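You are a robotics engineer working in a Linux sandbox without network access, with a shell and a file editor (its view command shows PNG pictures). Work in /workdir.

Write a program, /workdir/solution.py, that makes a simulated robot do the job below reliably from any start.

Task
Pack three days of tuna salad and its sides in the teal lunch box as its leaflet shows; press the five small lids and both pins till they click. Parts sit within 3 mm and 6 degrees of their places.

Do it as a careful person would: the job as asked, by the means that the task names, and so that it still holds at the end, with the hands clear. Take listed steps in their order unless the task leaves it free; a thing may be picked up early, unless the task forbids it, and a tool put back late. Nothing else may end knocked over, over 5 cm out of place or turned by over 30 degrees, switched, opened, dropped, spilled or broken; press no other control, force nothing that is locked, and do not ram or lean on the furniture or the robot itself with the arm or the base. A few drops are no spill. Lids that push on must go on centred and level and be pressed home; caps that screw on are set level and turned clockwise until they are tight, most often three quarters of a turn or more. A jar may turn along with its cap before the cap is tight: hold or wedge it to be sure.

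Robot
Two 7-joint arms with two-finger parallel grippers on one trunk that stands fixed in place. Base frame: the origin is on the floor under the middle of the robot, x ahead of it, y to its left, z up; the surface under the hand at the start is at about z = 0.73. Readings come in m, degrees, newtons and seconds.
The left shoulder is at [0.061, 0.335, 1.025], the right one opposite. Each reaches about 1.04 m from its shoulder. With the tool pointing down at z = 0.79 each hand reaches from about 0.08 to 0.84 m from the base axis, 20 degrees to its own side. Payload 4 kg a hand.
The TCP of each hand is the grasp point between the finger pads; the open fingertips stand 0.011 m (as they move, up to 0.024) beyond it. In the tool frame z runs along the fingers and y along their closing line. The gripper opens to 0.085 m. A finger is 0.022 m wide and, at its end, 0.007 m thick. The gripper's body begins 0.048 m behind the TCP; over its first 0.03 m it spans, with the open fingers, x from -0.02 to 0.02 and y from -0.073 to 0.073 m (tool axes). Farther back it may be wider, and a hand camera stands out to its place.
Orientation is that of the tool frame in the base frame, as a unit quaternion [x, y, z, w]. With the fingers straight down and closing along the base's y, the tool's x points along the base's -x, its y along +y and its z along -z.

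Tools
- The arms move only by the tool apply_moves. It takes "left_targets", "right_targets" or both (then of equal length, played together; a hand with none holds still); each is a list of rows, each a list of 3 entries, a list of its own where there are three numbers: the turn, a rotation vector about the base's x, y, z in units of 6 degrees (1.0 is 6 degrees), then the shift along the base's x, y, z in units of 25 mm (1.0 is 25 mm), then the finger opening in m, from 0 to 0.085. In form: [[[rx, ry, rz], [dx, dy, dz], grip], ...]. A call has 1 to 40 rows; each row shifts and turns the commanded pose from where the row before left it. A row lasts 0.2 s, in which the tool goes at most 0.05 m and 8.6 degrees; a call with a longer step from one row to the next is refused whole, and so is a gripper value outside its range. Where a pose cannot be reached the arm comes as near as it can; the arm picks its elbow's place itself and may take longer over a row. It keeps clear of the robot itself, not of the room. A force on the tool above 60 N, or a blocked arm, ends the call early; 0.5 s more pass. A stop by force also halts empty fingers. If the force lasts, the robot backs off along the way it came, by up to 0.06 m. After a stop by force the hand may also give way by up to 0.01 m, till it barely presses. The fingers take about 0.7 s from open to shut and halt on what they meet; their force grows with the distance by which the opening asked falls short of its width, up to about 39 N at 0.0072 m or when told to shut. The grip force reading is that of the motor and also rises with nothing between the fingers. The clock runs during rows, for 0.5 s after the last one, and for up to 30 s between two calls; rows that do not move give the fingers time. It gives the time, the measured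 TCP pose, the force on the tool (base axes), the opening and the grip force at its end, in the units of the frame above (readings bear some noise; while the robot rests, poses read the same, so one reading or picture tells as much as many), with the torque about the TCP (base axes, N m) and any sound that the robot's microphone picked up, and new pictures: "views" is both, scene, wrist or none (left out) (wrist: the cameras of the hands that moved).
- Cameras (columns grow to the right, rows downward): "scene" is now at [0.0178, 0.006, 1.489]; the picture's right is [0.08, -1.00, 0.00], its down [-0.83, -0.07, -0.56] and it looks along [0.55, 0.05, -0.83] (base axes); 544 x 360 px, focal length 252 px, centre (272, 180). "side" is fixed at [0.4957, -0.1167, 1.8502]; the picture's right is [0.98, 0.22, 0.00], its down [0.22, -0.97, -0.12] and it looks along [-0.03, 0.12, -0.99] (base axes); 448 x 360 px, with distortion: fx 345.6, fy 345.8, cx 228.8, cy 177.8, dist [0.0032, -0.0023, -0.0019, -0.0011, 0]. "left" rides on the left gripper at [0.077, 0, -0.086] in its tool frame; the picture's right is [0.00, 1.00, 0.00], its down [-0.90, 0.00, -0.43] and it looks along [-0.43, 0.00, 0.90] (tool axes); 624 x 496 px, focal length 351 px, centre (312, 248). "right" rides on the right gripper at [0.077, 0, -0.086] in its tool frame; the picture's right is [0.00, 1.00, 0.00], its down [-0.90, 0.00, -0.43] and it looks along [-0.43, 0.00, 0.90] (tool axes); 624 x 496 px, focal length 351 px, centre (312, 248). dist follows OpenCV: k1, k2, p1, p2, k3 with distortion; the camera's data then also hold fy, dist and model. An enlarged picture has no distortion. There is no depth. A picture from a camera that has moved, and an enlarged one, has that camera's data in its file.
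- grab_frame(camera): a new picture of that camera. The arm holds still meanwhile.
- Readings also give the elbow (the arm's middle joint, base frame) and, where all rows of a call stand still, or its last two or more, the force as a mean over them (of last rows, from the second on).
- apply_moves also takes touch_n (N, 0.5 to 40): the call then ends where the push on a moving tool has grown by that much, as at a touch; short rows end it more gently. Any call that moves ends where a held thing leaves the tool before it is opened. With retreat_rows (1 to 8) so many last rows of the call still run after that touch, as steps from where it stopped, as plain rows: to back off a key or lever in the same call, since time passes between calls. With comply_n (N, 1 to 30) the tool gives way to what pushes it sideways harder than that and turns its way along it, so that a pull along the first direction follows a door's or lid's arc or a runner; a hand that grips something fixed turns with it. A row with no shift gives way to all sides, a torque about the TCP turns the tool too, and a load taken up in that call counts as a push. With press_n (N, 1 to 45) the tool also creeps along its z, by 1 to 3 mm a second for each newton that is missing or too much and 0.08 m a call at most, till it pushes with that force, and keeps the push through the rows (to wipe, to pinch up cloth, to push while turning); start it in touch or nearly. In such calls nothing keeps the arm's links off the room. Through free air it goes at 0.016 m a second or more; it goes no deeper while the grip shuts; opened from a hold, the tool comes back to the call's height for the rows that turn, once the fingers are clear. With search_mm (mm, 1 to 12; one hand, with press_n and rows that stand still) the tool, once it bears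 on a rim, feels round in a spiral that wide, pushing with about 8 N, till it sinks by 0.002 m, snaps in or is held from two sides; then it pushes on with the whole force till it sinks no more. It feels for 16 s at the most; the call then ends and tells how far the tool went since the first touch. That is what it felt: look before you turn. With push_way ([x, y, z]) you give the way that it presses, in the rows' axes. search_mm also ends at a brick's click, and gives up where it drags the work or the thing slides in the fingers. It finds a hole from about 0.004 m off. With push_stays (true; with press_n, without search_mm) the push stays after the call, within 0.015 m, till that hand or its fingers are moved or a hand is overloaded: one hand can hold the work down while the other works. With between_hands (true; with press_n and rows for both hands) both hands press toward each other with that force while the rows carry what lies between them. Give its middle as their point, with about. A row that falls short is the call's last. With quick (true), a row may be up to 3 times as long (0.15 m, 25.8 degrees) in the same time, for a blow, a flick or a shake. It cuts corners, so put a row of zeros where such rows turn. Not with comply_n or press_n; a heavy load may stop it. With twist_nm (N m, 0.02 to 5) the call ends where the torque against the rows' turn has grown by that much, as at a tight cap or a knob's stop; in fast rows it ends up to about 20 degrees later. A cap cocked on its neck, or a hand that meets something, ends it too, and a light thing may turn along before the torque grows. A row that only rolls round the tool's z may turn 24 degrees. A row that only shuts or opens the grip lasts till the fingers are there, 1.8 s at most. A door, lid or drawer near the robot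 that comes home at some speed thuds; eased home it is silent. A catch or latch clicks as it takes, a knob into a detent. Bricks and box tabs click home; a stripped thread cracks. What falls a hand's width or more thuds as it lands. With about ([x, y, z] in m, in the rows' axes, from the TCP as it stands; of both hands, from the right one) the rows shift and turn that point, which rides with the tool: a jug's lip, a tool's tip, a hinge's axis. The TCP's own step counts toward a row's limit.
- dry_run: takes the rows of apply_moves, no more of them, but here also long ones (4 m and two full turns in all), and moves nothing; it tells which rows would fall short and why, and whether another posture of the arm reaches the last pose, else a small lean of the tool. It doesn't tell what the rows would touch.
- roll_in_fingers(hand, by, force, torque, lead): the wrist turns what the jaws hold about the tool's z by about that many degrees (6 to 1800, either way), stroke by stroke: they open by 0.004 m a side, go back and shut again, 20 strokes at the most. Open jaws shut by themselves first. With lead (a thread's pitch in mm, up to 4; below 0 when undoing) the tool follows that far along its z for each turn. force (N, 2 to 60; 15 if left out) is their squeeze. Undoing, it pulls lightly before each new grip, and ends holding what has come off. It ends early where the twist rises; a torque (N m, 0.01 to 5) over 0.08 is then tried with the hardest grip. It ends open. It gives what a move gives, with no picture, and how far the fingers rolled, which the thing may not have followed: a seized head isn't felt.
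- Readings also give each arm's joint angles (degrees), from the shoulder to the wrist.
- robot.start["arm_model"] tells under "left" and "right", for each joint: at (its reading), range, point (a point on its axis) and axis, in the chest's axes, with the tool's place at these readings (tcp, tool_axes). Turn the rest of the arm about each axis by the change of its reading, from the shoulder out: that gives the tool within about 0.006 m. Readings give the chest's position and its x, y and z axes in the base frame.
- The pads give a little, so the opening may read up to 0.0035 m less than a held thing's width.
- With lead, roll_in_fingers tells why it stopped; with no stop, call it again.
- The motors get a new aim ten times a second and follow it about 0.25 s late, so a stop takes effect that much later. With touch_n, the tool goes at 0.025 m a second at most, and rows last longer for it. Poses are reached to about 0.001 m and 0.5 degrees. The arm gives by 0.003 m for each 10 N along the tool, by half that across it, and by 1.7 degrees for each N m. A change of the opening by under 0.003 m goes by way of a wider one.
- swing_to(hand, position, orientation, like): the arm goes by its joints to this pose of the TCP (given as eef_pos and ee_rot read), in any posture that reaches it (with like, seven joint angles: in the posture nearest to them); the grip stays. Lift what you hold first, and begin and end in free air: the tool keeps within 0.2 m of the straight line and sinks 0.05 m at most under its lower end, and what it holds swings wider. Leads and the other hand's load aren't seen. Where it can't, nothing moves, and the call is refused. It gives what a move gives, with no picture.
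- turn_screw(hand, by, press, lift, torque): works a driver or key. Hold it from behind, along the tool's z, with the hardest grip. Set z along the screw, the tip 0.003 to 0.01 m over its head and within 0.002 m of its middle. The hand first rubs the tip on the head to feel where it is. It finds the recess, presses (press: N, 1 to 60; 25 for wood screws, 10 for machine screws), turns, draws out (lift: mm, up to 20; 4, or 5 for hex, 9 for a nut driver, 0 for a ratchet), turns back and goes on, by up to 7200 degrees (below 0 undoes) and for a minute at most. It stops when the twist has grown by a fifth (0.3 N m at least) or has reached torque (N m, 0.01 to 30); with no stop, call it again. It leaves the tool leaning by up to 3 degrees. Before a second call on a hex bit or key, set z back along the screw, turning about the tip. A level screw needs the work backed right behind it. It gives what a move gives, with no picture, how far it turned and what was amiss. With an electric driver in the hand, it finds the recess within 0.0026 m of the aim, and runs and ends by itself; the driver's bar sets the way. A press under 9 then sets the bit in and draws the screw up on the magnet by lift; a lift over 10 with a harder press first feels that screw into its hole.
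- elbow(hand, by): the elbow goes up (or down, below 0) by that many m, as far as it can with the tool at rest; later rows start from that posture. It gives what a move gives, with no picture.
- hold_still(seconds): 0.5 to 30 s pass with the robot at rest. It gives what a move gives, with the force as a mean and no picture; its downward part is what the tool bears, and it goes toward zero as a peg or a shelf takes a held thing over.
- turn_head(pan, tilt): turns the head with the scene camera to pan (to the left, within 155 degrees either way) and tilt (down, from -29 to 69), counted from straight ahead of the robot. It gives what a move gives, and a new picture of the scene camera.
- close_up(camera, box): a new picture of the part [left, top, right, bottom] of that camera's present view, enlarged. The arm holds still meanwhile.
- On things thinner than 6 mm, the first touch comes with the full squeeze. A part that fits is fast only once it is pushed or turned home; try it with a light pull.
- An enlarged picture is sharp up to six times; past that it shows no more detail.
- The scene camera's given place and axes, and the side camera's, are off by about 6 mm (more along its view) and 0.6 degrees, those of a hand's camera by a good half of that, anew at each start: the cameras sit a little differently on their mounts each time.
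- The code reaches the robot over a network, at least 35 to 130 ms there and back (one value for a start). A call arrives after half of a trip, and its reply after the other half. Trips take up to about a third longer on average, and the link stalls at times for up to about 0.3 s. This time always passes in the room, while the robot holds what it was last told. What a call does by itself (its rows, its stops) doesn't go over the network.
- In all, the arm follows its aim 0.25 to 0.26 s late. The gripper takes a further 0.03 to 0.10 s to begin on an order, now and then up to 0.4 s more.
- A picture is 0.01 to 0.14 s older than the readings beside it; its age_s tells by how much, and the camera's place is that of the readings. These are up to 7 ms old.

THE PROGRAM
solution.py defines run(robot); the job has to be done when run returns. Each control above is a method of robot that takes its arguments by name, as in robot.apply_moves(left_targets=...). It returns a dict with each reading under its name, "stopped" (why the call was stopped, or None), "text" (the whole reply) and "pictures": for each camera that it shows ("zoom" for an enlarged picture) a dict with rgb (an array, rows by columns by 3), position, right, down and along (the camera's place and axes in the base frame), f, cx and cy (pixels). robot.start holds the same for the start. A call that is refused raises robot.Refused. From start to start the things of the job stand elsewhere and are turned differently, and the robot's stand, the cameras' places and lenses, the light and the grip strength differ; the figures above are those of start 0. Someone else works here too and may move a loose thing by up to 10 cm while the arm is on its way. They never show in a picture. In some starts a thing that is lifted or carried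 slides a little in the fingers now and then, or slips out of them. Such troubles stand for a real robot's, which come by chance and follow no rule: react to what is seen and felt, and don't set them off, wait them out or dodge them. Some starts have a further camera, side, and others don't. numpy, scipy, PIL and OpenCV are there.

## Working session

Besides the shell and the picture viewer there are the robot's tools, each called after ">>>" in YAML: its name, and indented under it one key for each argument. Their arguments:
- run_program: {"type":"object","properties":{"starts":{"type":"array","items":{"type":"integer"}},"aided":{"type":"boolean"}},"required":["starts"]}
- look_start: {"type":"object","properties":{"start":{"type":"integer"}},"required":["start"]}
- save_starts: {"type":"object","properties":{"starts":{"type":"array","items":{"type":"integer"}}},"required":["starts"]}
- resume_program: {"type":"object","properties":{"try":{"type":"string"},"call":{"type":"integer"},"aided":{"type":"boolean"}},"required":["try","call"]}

Start 0 reads:
time: 0.0
left_eef_pos: [0.5293, 0.1224, 1.0219]
left_ee_rot: [0.0, 1.0, 0.0, 0.0]
left_force: [-0.2, -0.7, -0.4]
left_torque: [0.0, -0.01, 0.02]
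left_width: 0.0849
left_finger_force: 0.0
left_joint angles: [5.8, 32.8, -32.4, 71.2, 17.1, 80.7, 143.2]
left_elbow: [0.2823, 0.3137, 1.3784]
right_eef_pos: [0.5092, -0.3556, 1.0424]
right_ee_rot: [-0.001, 1.0, 0.0, 0.001]
right_force: [-0.3, 0.5, -0.3]
right_torque: [0.01, 0.02, -0.01]
right_width: 0.0848
right_finger_force: 0.2
right_joint angles: [36.4, 28.4, 64.0, 84.3, -25.5, 83.1, -152.1]
right_elbow: [0.2292, -0.2158, 1.3901]
chest position: [-0.0, 0.0002, 1.0248]
chest axes: [[1.0, 0.0004, 0.0], [-0.0004, 1.0, 0.0], [0.0, 0.0, 1.0]]
head pan, tilt: [4.7, 56.3]
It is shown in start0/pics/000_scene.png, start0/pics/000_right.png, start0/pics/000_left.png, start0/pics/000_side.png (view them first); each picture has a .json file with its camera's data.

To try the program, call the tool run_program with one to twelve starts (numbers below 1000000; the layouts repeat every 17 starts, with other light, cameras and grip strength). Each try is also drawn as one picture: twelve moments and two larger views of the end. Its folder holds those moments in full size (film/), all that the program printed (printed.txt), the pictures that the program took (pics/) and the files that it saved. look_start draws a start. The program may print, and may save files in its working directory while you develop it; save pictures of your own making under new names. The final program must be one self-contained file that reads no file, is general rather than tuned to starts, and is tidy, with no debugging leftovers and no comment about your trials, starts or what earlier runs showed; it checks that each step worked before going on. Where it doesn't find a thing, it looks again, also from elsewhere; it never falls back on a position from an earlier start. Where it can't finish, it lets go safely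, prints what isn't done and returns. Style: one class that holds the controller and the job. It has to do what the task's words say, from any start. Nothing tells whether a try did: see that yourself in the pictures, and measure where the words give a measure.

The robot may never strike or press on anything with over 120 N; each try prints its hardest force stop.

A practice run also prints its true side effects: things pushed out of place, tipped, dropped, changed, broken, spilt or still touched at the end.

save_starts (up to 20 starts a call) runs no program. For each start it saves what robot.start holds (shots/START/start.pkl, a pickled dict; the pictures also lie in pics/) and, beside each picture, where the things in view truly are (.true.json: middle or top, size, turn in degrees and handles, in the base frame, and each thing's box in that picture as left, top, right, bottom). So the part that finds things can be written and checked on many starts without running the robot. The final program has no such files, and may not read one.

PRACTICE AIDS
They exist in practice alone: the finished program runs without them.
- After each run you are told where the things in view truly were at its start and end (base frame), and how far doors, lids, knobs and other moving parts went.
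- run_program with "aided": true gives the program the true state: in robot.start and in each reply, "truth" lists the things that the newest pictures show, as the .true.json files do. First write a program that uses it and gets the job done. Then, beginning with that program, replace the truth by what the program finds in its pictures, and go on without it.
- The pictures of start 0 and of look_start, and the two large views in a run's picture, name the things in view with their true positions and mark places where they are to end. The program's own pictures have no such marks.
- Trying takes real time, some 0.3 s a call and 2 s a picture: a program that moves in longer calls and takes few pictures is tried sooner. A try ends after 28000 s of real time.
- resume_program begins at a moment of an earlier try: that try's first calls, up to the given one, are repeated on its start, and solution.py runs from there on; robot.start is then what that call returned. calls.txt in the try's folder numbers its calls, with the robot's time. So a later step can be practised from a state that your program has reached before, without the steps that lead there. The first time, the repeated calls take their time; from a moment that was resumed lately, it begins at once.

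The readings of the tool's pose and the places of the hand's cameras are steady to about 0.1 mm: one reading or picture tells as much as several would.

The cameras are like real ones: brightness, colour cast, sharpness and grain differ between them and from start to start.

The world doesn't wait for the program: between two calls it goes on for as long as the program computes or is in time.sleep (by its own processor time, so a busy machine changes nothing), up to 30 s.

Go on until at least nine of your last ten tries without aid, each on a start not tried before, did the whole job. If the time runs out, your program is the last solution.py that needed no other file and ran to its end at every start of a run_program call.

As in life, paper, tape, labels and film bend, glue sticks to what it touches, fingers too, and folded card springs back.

```bash
cd /workdir; ls -laR . | head -50; cat start0/pics/*.json; nproc; free -g; python3 -c "import cv2, numpy, scipy; print(cv2.__version__, numpy.__version__, scipy.__version__)"; pip list 2>/dev/null
```

```text
.:
total 16
drwxr-xr-x  4 agent agent 4096 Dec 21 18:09 .
drwxr-xr-x 22 root  root  4096 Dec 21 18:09 ..
drwxr-xr-x  2 agent agent 4096 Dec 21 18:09 pics
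drwxr-xr-x  3 agent agent 4096 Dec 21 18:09 start0

./pics:
total 8
drwxr-xr-x 2 agent agent 4096 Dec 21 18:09 .
drwxr-xr-x 4 agent agent 4096 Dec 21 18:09 ..

./start0:
total 12
drwxr-xr-x 3 agent agent 4096 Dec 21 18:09 .
drwxr-xr-x 4 agent agent 4096 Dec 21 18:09 ..
drwxr-xr-x 2 agent agent 4096 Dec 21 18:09 pics

./start0/pics:
total 1368
drwxr-xr-x 2 agent agent   4096 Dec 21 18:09 .
drwxr-xr-x 3 agent agent   4096 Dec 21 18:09 ..
-rw-r--r-- 1 agent agent    195 Jan  1  1970 000_left.json
-rw-r--r-- 1 agent agent 422410 Jan  1  1970 000_left.png
-rw-r--r-- 1 agent agent    197 Jan  1  1970 000_right.json
-rw-r--r-- 1 agent agent 405331 Jan  1  1970 000_right.png
-rw-r--r-- 1 agent agent    196 Jan  1  1970 000_scene.json
-rw-r--r-- 1 agent agent 282350 Jan  1  1970 000_scene.png
-rw-r--r-- 1 agent agent    278 Jan  1  1970 000_side.json
-rw-r--r-- 1 agent agent 259411 Jan  1  1970 000_side.png
{"position": [0.4529, 0.122, 1.1084], "right": [-0.0007, 1.0, -0.0006], "down": [0.9032, 0.001, 0.4293], "along": [0.4293, -0.0002, -0.9032], "f": 351.1, "cx": 312.0, "cy": 248.0, "age_s": 0.036}{"position": [0.4334, -0.3552, 1.1286], "right": [-0.0016, 1.0, -0.001], "down": [0.9026, 0.0019, 0.4305], "along": [0.4305, -0.0002, -0.9026], "f": 351.1, "cx": 312.0, "cy": 248.0, "age_s": 0.032}{"position": [0.0178, 0.006, 1.489], "right": [0.0816, -0.9967, 0.0], "down": [-0.8288, -0.0678, -0.5554], "along": [0.5536, 0.0453, -0.8316], "f": 252.2, "cx": 272.0, "cy": 180.0, "age_s": 0.047}{"position": [0.4957, -0.1167, 1.8502], "right": [0.9757, 0.2193, 0.0], "down": [0.2177, -0.9687, -0.1195], "along": [-0.0262, 0.1166, -0.9928], "f": 345.6, "cx": 228.8, "cy": 177.8, "fy": 345.8, "dist": [0.0032, -0.0023, -0.0019, -0.0011, 0], "model": "radial", "age_s": 0.047}2
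               total        used        free      shared  buff/cache   available
Mem:               3           0           3           0           0           3
Swap:              0           0           0
4.12.0 2.3.5 1.16.1
```

View /workdir/start0/pics/000_scene.png

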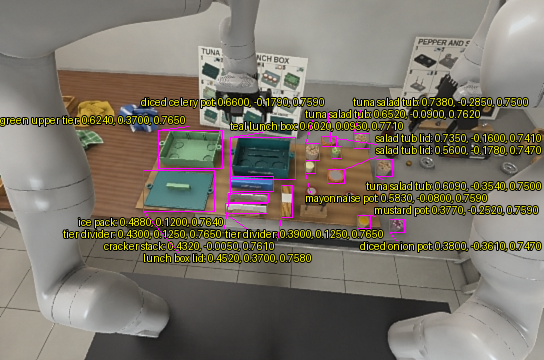

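View /workdir/start0/pics/000_right.png

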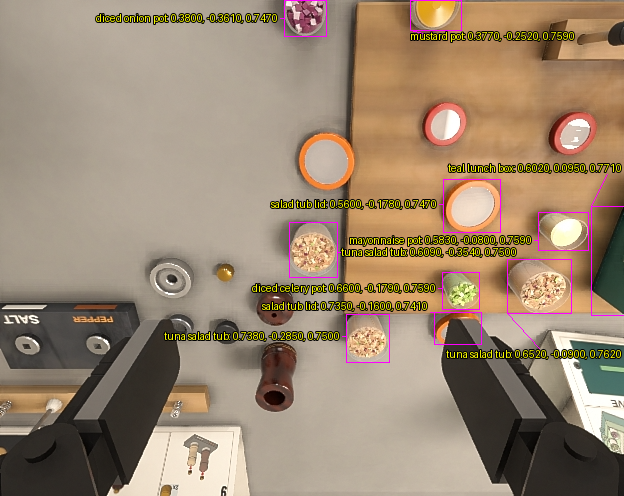

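View /workdir/start0/pics/000_left.png

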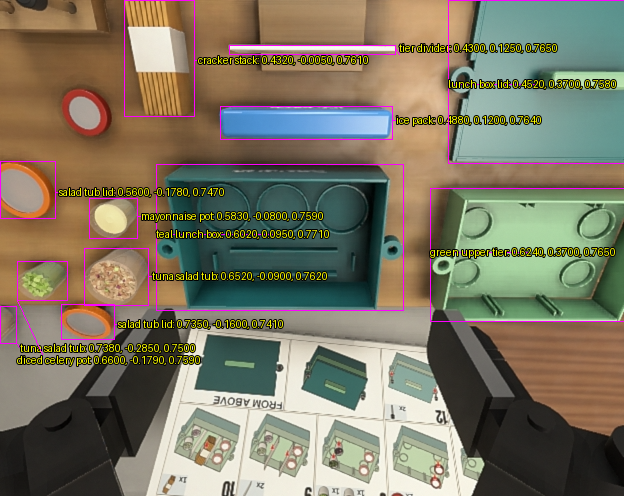

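View /workdir/start0/pics/000_side.png

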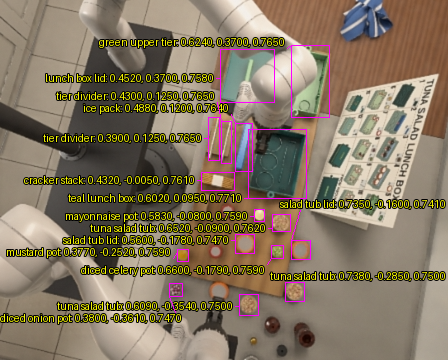

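>>> save_starts:
  starts: [0,1,2,3,4,5,6,7,8,9,10,11,12,13,14,15,16]

```text
shots/0: start.pkl, pics/000_scene.true.json, pics/000_right.true.json, pics/000_left.true.json, pics/000_side.true.json
shots/1: start.pkl, pics/000_scene.true.json, pics/000_right.true.json, pics/000_left.true.json, pics/000_side.true.json
shots/2: start.pkl, pics/000_scene.true.json, pics/000_right.true.json, pics/000_left.true.json, pics/000_side.true.json
shots/3: start.pkl, pics/000_scene.true.json, pics/000_right.true.json, pics/000_left.true.json, pics/000_side.true.json
shots/4: start.pkl, pics/000_scene.true.json, pics/000_right.true.json, pics/000_left.true.json, pics/000_side.true.json
shots/5: start.pkl, pics/000_scene.true.json, pics/000_right.true.json, pics/000_left.true.json, pics/000_side.true.json
shots/6: start.pkl, pics/000_scene.true.json, pics/000_right.true.json, pics/000_left.true.json, pics/000_side.true.json
shots/7: start.pkl, pics/000_scene.true.json, pics/000_right.true.json, pics/000_left.true.json, pics/000_side.true.json
shots/8: start.pkl, pics/000_scene.true.json, pics/000_right.true.json, pics/000_left.true.json, pics/000_side.true.json
shots/9: start.pkl, pics/000_scene.true.json, pics/000_right.true.json, pics/000_left.true.json, pics/000_side.true.json
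shots/10: start.pkl, pics/000_scene.true.json, pics/000_right.true.json, pics/000_left.true.json, pics/000_side.true.json
shots/11: start.pkl, pics/000_scene.true.json, pics/000_right.true.json, pics/000_left.true.json, pics/000_side.true.json
shots/12: start.pkl, pics/000_scene.true.json, pics/000_right.true.json, pics/000_left.true.json, pics/000_side.true.json
shots/13: start.pkl, pics/000_scene.true.json, pics/000_right.true.json, pics/000_left.true.json, pics/000_side.true.json
shots/14: start.pkl, pics/000_scene.true.json, pics/000_right.true.json, pics/000_left.true.json, pics/000_side.true.json
shots/15: start.pkl, pics/000_scene.true.json, pics/000_right.true.json, pics/000_left.true.json, pics/000_side.true.json
shots/16: start.pkl, pics/000_scene.true.json, pics/000_right.true.json, pics/000_left.true.json, pics/000_side.true.json
```

```bash
cd /workdir; ls -R shots | head -40; cat shots/0/pics/*scene*.true.json
```

```text
shots:
0
1
10
11
12
13
14
15
16
2
3
4
5
6
7
8
9

shots/0:
pics
start.pkl

shots/0/pics:
000_left.json
000_left.png
000_left.true.json
000_right.json
000_right.png
000_right.true.json
000_scene.json
000_scene.png
000_scene.true.json
000_side.json
000_side.png
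000_side.true.json

shots/1:
pics
start.pkl
{"time_s": 0.0, "things": [{"name": "teal lunch box", "centre": [0.602, 0.095, 0.771], "size": [0.239, 0.14, 0.058], "yaw": -90.0, "tilt": 0, "foot_top_z": [0.742, 0.8], "box": [230, 137, 295, 179]}, {"name": "ice pack", "centre": [0.488, 0.12, 0.764], "size": [0.15, 0.024, 0.044], "yaw": -90.0, "tilt": 0, "foot_top_z": [0.742, 0.786], "box": [230, 176, 273, 191]}, {"name": "tuna salad tub", "centre": [0.652, -0.09, 0.762], "size": [0.054, 0.054, 0.041], "yaw": -90.0, "tilt": 0, "foot_top_z": [0.742, 0.783], "box": [305, 143, 319, 160]}, {"name": "tuna salad tub", "centre": [0.609, -0.354, 0.75], "size": [0.054, 0.054, 0.041], "yaw": 131.0, "tilt": 0, "foot_top_z": [0.73, 0.771], "box": [375, 159, 392, 176]}, {"name": "tuna salad tub", "centre": [0.738, -0.285, 0.75], "size": [0.054, 0.054, 0.041], "yaw": -152.0, "tilt": 0, "foot_top_z": [0.73, 0.771], "box": [353, 133, 369, 148]}, {"name": "green upper tier", "centre": [0.624, 0.37, 0.765], "size": [0.239, 0.14, 0.047], "yaw": -90.0, "tilt": 0, "foot_top_z": [0.742, 0.789], "box": [158, 130, 222, 168]}, {"name": "tier divider", "centre": [0.39, 0.125, 0.765], "size": [0.003, 0.133, 0.039], "yaw": 0.0, "tilt": 0, "foot_top_z": [0.746, 0.785], "box": [225, 203, 267, 213]}, {"name": "tier divider", "centre": [0.43, 0.125, 0.765], "size": [0.003, 0.133, 0.039], "yaw": 0.0, "tilt": 0, "foot_top_z": [0.746, 0.785], "box": [228, 193, 268, 202]}, {"name": "mayonnaise pot", "centre": [0.583, -0.08, 0.759], "size": [0.036, 0.036, 0.034], "yaw": 84.0, "tilt": 0, "foot_top_z": [0.742, 0.776], "box": [305, 160, 315, 173]}, {"name": "mustard pot", "centre": [0.377, -0.252, 0.759], "size": [0.036, 0.036, 0.034], "yaw": 72.0, "tilt": 0, "foot_top_z": [0.742, 0.776], "box": [357, 215, 370, 228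]}, {"name": "diced celery pot", "centre": [0.66, -0.179, 0.759], "size": [0.036, 0.036, 0.034], "yaw": -86.0, "tilt": 0, "foot_top_z": [0.742, 0.776], "box": [331, 146, 341, 158]}, {"name": "diced onion pot", "centre": [0.38, -0.361, 0.747], "size": [0.036, 0.036, 0.034], "yaw": 52.0, "tilt": 0, "foot_top_z": [0.73, 0.764], "box": [389, 219, 404, 232]}, {"name": "cracker stack", "centre": [0.432, -0.005, 0.761], "size": [0.032, 0.1, 0.037], "yaw": -90.0, "tilt": 0, "foot_top_z": [0.742, 0.779], "box": [281, 185, 292, 217]}, {"name": "lunch box lid", "centre": [0.452, 0.37, 0.758], "size": [0.239, 0.148, 0.033], "yaw": -90.0, "tilt": 0, "foot_top_z": [0.742, 0.775], "box": [143, 170, 214, 211]}, {"name": "salad tub lid", "centre": [0.735, -0.16, 0.741], "size": [0.059, 0.059, 0.01], "yaw": -5.0, "tilt": 13, "foot_top_z": [0.729, 0.753], "box": [321, 136, 336, 146]}, {"name": "salad tub lid", "centre": [0.56, -0.178, 0.747], "size": [0.059, 0.059, 0.01], "yaw": -90.0, "tilt": 0, "foot_top_z": [0.742, 0.751], "box": [327, 169, 344, 183]}]}
```

```bash
cd /workdir; cat > /tmp/a.py <<'E'
import json,glob,pickle
for s in range(17):
    print('== start',s)
    d=pickle.load(open(f'shots/{s}/start.pkl','rb'))
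    if s==0:
        for k,v in d.items():
            if k!='pictures': print(k, str(v)[:1500])
    print(d['left_eef_pos'],d['right_eef_pos'],d.get('head pan, tilt'), list(d['pictures']))
    seen={}
    for f in glob.glob(f'shots/{s}/pics/*.true.json'):
        for t in json.load(open(f))['things']:
            seen[(t['name'],tuple(t['centre']))]=t
    if s<3:
      for k in sorted(seen):
        t=seen[k]; print('  ',t['name'],t['centre'],t['size'],t['yaw'],t['tilt'],t['foot_top_z'], {a:b for a,b in t.items() if a not in('name','centre','size','yaw','tilt','foot_top_z','box')})
E
python3 /tmp/a.py
```

```text
== start 0
stopped None
text time: 0.0
left_eef_pos: [0.5293, 0.1224, 1.0219]
left_ee_rot: [0.0, 1.0, 0.0, 0.0]
left_force: [-0.2, -0.7, -0.4]
left_torque: [0.0, -0.01, 0.02]
left_width: 0.0849
left_finger_force: 0.0
left_joint angles: [5.8, 32.8, -32.4, 71.2, 17.1, 80.7, 143.2]
left_elbow: [0.2823, 0.3137, 1.3784]
right_eef_pos: [0.5092, -0.3556, 1.0424]
right_ee_rot: [-0.001, 1.0, 0.0, 0.001]
right_force: [-0.3, 0.5, -0.3]
right_torque: [0.01, 0.02, -0.01]
right_width: 0.0848
right_finger_force: 0.2
right_joint angles: [36.4, 28.4, 64.0, 84.3, -25.5, 83.1, -152.1]
right_elbow: [0.2292, -0.2158, 1.3901]
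chest position: [-0.0, 0.0002, 1.0248]
chest axes: [[1.0, 0.0004, 0.0], [-0.0004, 1.0, 0.0], [0.0, 0.0, 1.0]]
head pan, tilt: [4.7, 56.3]
time 0.0
left_eef_pos [0.5293, 0.1224, 1.0219]
left_ee_rot [0.0, 1.0, 0.0, 0.0]
left_force [-0.2, -0.7, -0.4]
left_torque [0.0, -0.01, 0.02]
left_width 0.0849
left_finger_force 0.0
left_joint angles [5.8, 32.8, -32.4, 71.2, 17.1, 80.7, 143.2]
left_elbow [0.2823, 0.3137, 1.3784]
right_eef_pos [0.5092, -0.3556, 1.0424]
right_ee_rot [-0.001, 1.0, 0.0, 0.001]
right_force [-0.3, 0.5, -0.3]
right_torque [0.01, 0.02, -0.01]
right_width 0.0848
right_finger_force 0.2
right_joint angles [36.4, 28.4, 64.0, 84.3, -25.5, 83.1, -152.1]
right_elbow [0.2292, -0.2158, 1.3901]
chest position [-0.0, 0.0002, 1.0248]
chest axes [[1.0, 0.0004, 0.0], [-0.0004, 1.0, 0.0], [0.0, 0.0, 1.0]]
head pan, tilt [4.7, 56.3]
arm_model {'left': {'at': [5.85, 32.8, -32.41, 71.15, 17.11, 80.72, 143.2], 'range': [[-175.0, 175.0], [-126.0, 126.0], [-175.0, 175.0], [2.0, 145.0], [-175.0, 175.0], [-117.0, 117.0], [-175.0, 175.0]], 'point': [[0.06, 0.33, -0.1284], [0.0605, 0.3353, 0.0], [0.1746, 0.3301, 0.1768], [0.2846, 0.3134, 0.3555], [0.4459, 0.1852, 0.3237], [0.5295, 0.1225, 0.3067], [0.5294, 0.1223, 0.1392]], 'axis': [[0.0, 0.0, -1.0], [0.1019, 0.9948, 0.0], [0.5389, -0.0552, 0.8405], [0.5342, 0.7939, -0.2904], [0.7905, -0.5909, -0.1613], [0.5987, 0.801, 0.0], [0.0, 0.0, -1.0]], 'slides': [False, False, False, False, False, False, False], 'tcp': [0.5295, 0.1223, -0.0028], 'tool_axes': [[-1.0, -0.0004, 0.0], [-0.0004, 1.0, 0.0], [0.0, 0.0, -1.0]]}, 'right': {'at': [36.45, 28.38, 64.04, 84.27, -25.51, 83.08, -152.1], 'range': [[-175.0, 175.0], [-126.0, 126.0], [-175.0, 175.0], [2.0, 145.0], [-175.0, 175.0], [-117.0, 117.0], [-175.0, 175.0]], 'point': [[0.06, -0.33, -0.1284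], [0.0632, -0.3343, 0.0], [0.1474, -0.28, 0.1851], [0.2303, -0.2154, 0.3674], [0.4157, -0.3068, 0.3399], [0.5087, -0.3558, 0.3272], [0.509, -0.3557, 0.1598]], 'axis': [[0.0, 0.0, 1.0], [-0.5941, 0.8044, 0.0], [-0.3824, -0.2824, -0.8798], [0.3762, 0.8221, -0.4274], [-0.8779, 0.4637, 0.1192], [0.4671, 0.8842, 0.0002], [-0.0011, 0.0004, 1.0]], 'slides': [False, False, False, False, False, False, False], 'tcp': [0.5092, -0.3557, 0.0177], 'tool_axes': [[-1.0, -0.0009, -0.0011], [-0.0009, 1.0, -0.0004], [0.0011, -0.0004, -1.0]]}}
[0.5293, 0.1224, 1.0219] [0.5092, -0.3556, 1.0424] [4.7, 56.3] ['scene', 'right', 'left', 'side']
   cracker stack [0.432, -0.005, 0.761] [0.032, 0.1, 0.037] -90.0 0 [0.742, 0.779] {}
   diced celery pot [0.66, -0.179, 0.759] [0.036, 0.036, 0.034] -86.0 0 [0.742, 0.776] {}
   diced onion pot [0.38, -0.361, 0.747] [0.036, 0.036, 0.034] 52.0 0 [0.73, 0.764] {}
   green upper tier [0.624, 0.37, 0.765] [0.239, 0.14, 0.047] -90.0 0 [0.742, 0.789] {}
   ice pack [0.488, 0.12, 0.764] [0.15, 0.024, 0.044] -90.0 0 [0.742, 0.786] {}
   lunch box lid [0.452, 0.37, 0.758] [0.239, 0.148, 0.033] -90.0 0 [0.742, 0.775] {}
   mayonnaise pot [0.583, -0.08, 0.759] [0.036, 0.036, 0.034] 84.0 0 [0.742, 0.776] {}
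   mustard pot [0.377, -0.252, 0.759] [0.036, 0.036, 0.034] 72.0 0 [0.742, 0.776] {}
   salad tub lid [0.56, -0.178, 0.747] [0.059, 0.059, 0.01] -90.0 0 [0.742, 0.751] {}
   salad tub lid [0.735, -0.16, 0.741] [0.059, 0.059, 0.01] -5.0 13 [0.729, 0.753] {}
   teal lunch box [0.602, 0.095, 0.771] [0.239, 0.14, 0.058] -90.0 0 [0.742, 0.8] {}
   tier divider [0.39, 0.125, 0.765] [0.003, 0.133, 0.039] 0.0 0 [0.746, 0.785] {}
   tier divider [0.43, 0.125, 0.765] [0.003, 0.133, 0.039] 0.0 0 [0.746, 0.785] {}
   tuna salad tub [0.609, -0.354, 0.75] [0.054, 0.054, 0.041] 131.0 0 [0.73, 0.771] {}
   tuna salad tub [0.652, -0.09, 0.762] [0.054, 0.054, 0.041] -90.0 0 [0.742, 0.783] {}
   tuna salad tub [0.738, -0.285, 0.75] [0.054, 0.054, 0.041] -152.0 0 [0.73, 0.771] {}
== start 1
[0.4888, 0.2375, 1.0018] [0.41, -0.2084, 1.0925] [13.2, 63.3] ['scene', 'right', 'left', 'side']
   cracker stack [0.382, 0.095, 0.761] [0.032, 0.1, 0.037] -90.0 0 [0.742, 0.779] {}
   diced celery pot [0.682, -0.155, 0.747] [0.036, 0.036, 0.034] -60.0 0 [0.73, 0.764] {}
   diced onion pot [0.42, -0.049, 0.759] [0.036, 0.036, 0.034] 141.0 0 [0.742, 0.776] {}
   green upper tier [0.574, 0.47, 0.765] [0.239, 0.14, 0.047] -90.0 0 [0.742, 0.789] {}
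   ice pack [0.438, 0.22, 0.764] [0.15, 0.024, 0.044] -90.0 0 [0.742, 0.786] {}
   lunch box lid [0.402, 0.47, 0.758] [0.239, 0.148, 0.033] -90.0 0 [0.742, 0.775] {}
   mayonnaise pot [0.431, -0.133, 0.759] [0.036, 0.036, 0.034] 138.0 0 [0.742, 0.776] {}
   mustard pot [0.317, -0.231, 0.747] [0.036, 0.036, 0.034] -8.0 0 [0.73, 0.764] {}
   salad tub lid [0.419, -0.292, 0.735] [0.059, 0.059, 0.01] 90.0 0 [0.73, 0.739] {}
   salad tub lid [0.573, 0.002, 0.747] [0.059, 0.059, 0.01] 103.0 0 [0.742, 0.751] {}
   teal lunch box [0.552, 0.195, 0.771] [0.239, 0.14, 0.058] -90.0 0 [0.742, 0.8] {}
   tier divider [0.34, 0.225, 0.765] [0.003, 0.133, 0.039] 0.0 0 [0.746, 0.785] {}
   tier divider [0.38, 0.225, 0.765] [0.003, 0.133, 0.039] 0.0 0 [0.746, 0.785] {}
   tuna salad tub [0.507, -0.158, 0.762] [0.054, 0.054, 0.041] -83.0 0 [0.742, 0.783] {}
   tuna salad tub [0.536, -0.271, 0.75] [0.054, 0.054, 0.041] 12.0 0 [0.73, 0.771] {}
   tuna salad tub [0.686, -0.066, 0.756] [0.054, 0.054, 0.041] 2.0 16 [0.729, 0.783] {}
== start 2
[0.4486, 0.1024, 1.0693] [0.4844, -0.2468, 0.9985] [10.1, 56.8] ['scene', 'right', 'left', 'side']
   cracker stack [0.461, 0.24, 0.761] [0.032, 0.1, 0.037] -70.0 0 [0.742, 0.779] {}
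   diced celery pot [0.491, -0.364, 0.747] [0.036, 0.036, 0.034] 172.0 0 [0.73, 0.764] {}
   diced onion pot [0.729, -0.324, 0.747] [0.036, 0.036, 0.034] 87.0 0 [0.73, 0.764] {}
   green upper tier [0.633, 0.434, 0.765] [0.239, 0.14, 0.047] 91.0 0 [0.742, 0.789] {}
   ice pack [0.488, 0.12, 0.764] [0.15, 0.024, 0.044] -90.0 0 [0.742, 0.786] {}
   lunch box lid [0.454, 0.428, 0.758] [0.239, 0.148, 0.033] -96.0 0 [0.742, 0.775] {}
   mayonnaise pot [0.593, -0.378, 0.747] [0.036, 0.036, 0.034] 56.0 0 [0.73, 0.764] {}
   mustard pot [0.473, -0.094, 0.759] [0.036, 0.036, 0.034] -116.0 0 [0.742, 0.776] {}
   salad tub lid [0.56, -0.178, 0.747] [0.059, 0.059, 0.01] -90.0 0 [0.742, 0.751] {}
   salad tub lid [0.732, -0.241, 0.742] [0.059, 0.059, 0.01] -111.0 13 [0.728, 0.755] {}
   teal lunch box [0.602, 0.095, 0.771] [0.239, 0.14, 0.058] -90.0 0 [0.742, 0.8] {}
   tier divider [0.39, 0.125, 0.765] [0.003, 0.133, 0.039] 0.0 0 [0.746, 0.785] {}
   tier divider [0.43, 0.125, 0.765] [0.003, 0.133, 0.039] 0.0 0 [0.746, 0.785] {}
   tuna salad tub [0.628, -0.087, 0.762] [0.054, 0.054, 0.041] -102.0 0 [0.742, 0.783] {}
   tuna salad tub [0.652, -0.266, 0.762] [0.054, 0.054, 0.041] -90.0 0 [0.742, 0.783] {}
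   tuna salad tub [0.652, -0.178, 0.762] [0.054, 0.054, 0.041] -90.0 0 [0.742, 0.783] {}
== start 3
[0.497, 0.2193, 1.0319] [0.5141, -0.1757, 1.0073] [25.6, 54.6] ['scene', 'right', 'left', 'side']
== start 4
[0.4492, 0.0989, 1.0792] [0.5002, -0.378, 0.9935] [9.0, 54.4] ['scene', 'right', 'left', 'side']
== start 5
[0.524, 0.1439, 1.0101] [0.4581, -0.2923, 1.0377] [12.6, 55.0] ['scene', 'right', 'left', 'side']
== start 6
[0.4394, 0.1353, 1.054] [0.4751, -0.2637, 1.0047] [14.3, 56.4] ['scene', 'right', 'left', 'side']
== start 7
[0.5273, 0.2463, 1.0155] [0.4819, -0.2512, 1.0752] [21.1, 56.0] ['scene', 'right', 'left', 'side']
== start 8
[0.4302, 0.163, 1.0757] [0.4481, -0.3077, 1.0598] [4.3, 51.8] ['scene', 'right', 'left', 'side']
== start 9
[0.4951, 0.2242, 1.0399] [0.505, -0.2008, 1.0386] [18.8, 56.5] ['scene', 'right', 'left', 'side']
== start 10
[0.5116, 0.3671, 1.0048] [0.4465, -0.109, 1.0591] [19.0, 60.4] ['scene', 'right', 'left', 'side']
== start 11
[0.4552, 0.2974, 1.0499] [0.4323, -0.1566, 1.0546] [23.4, 61.5] ['scene', 'right', 'left', 'side']
== start 12
[0.4348, 0.1499, 1.0506] [0.5663, -0.3334, 0.9918] [16.5, 61.0] ['scene', 'right', 'left', 'side']
== start 13
[0.4926, 0.388, 1.0555] [0.3734, -0.0457, 1.0666] [20.6, 58.4] ['scene', 'right', 'left', 'side']
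== start 14
[0.4218, 0.1831, 1.0976] [0.525, -0.1407, 1.0245] [18.7, 58.2] ['scene', 'right', 'left', 'side']
== start 15
[0.4447, 0.1159, 1.0901] [0.4627, -0.2853, 1.0403] [5.0, 54.9] ['scene', 'right', 'left', 'side']
== start 16
[0.4942, 0.3093, 1.0016] [0.4955, -0.2241, 1.0479] [21.3, 59.8] ['scene', 'right', 'left', 'side']
```

```bash
cd /workdir; cat > /tmp/m.py <<'E'
import cv2,numpy as np
ims=[cv2.imread(f'shots/{s}/pics/000_scene.png') for s in range(17)]
print([i.shape for i in ims])
ims=[cv2.resize(i,(544,360)) for i in ims]
for k in range(2):
    sub=ims[9*k:9*k+9]
    while len(sub)<9: sub.append(np.zeros_like(ims[0]))
    cv2.imwrite(f'/tmp/m{k}.png',np.vstack([np.hstack(sub[3*r:3*r+3]) for r in range(3)]))
E
python3 /tmp/m.py
```

```text
[(360, 544, 3), (360, 544, 3), (360, 544, 3), (360, 544, 3), (360, 544, 3), (360, 544, 3), (360, 544, 3), (360, 544, 3), (360, 544, 3), (360, 544, 3), (360, 544, 3), (360, 544, 3), (360, 544, 3), (360, 544, 3), (360, 544, 3), (360, 544, 3), (360, 544, 3)]
```

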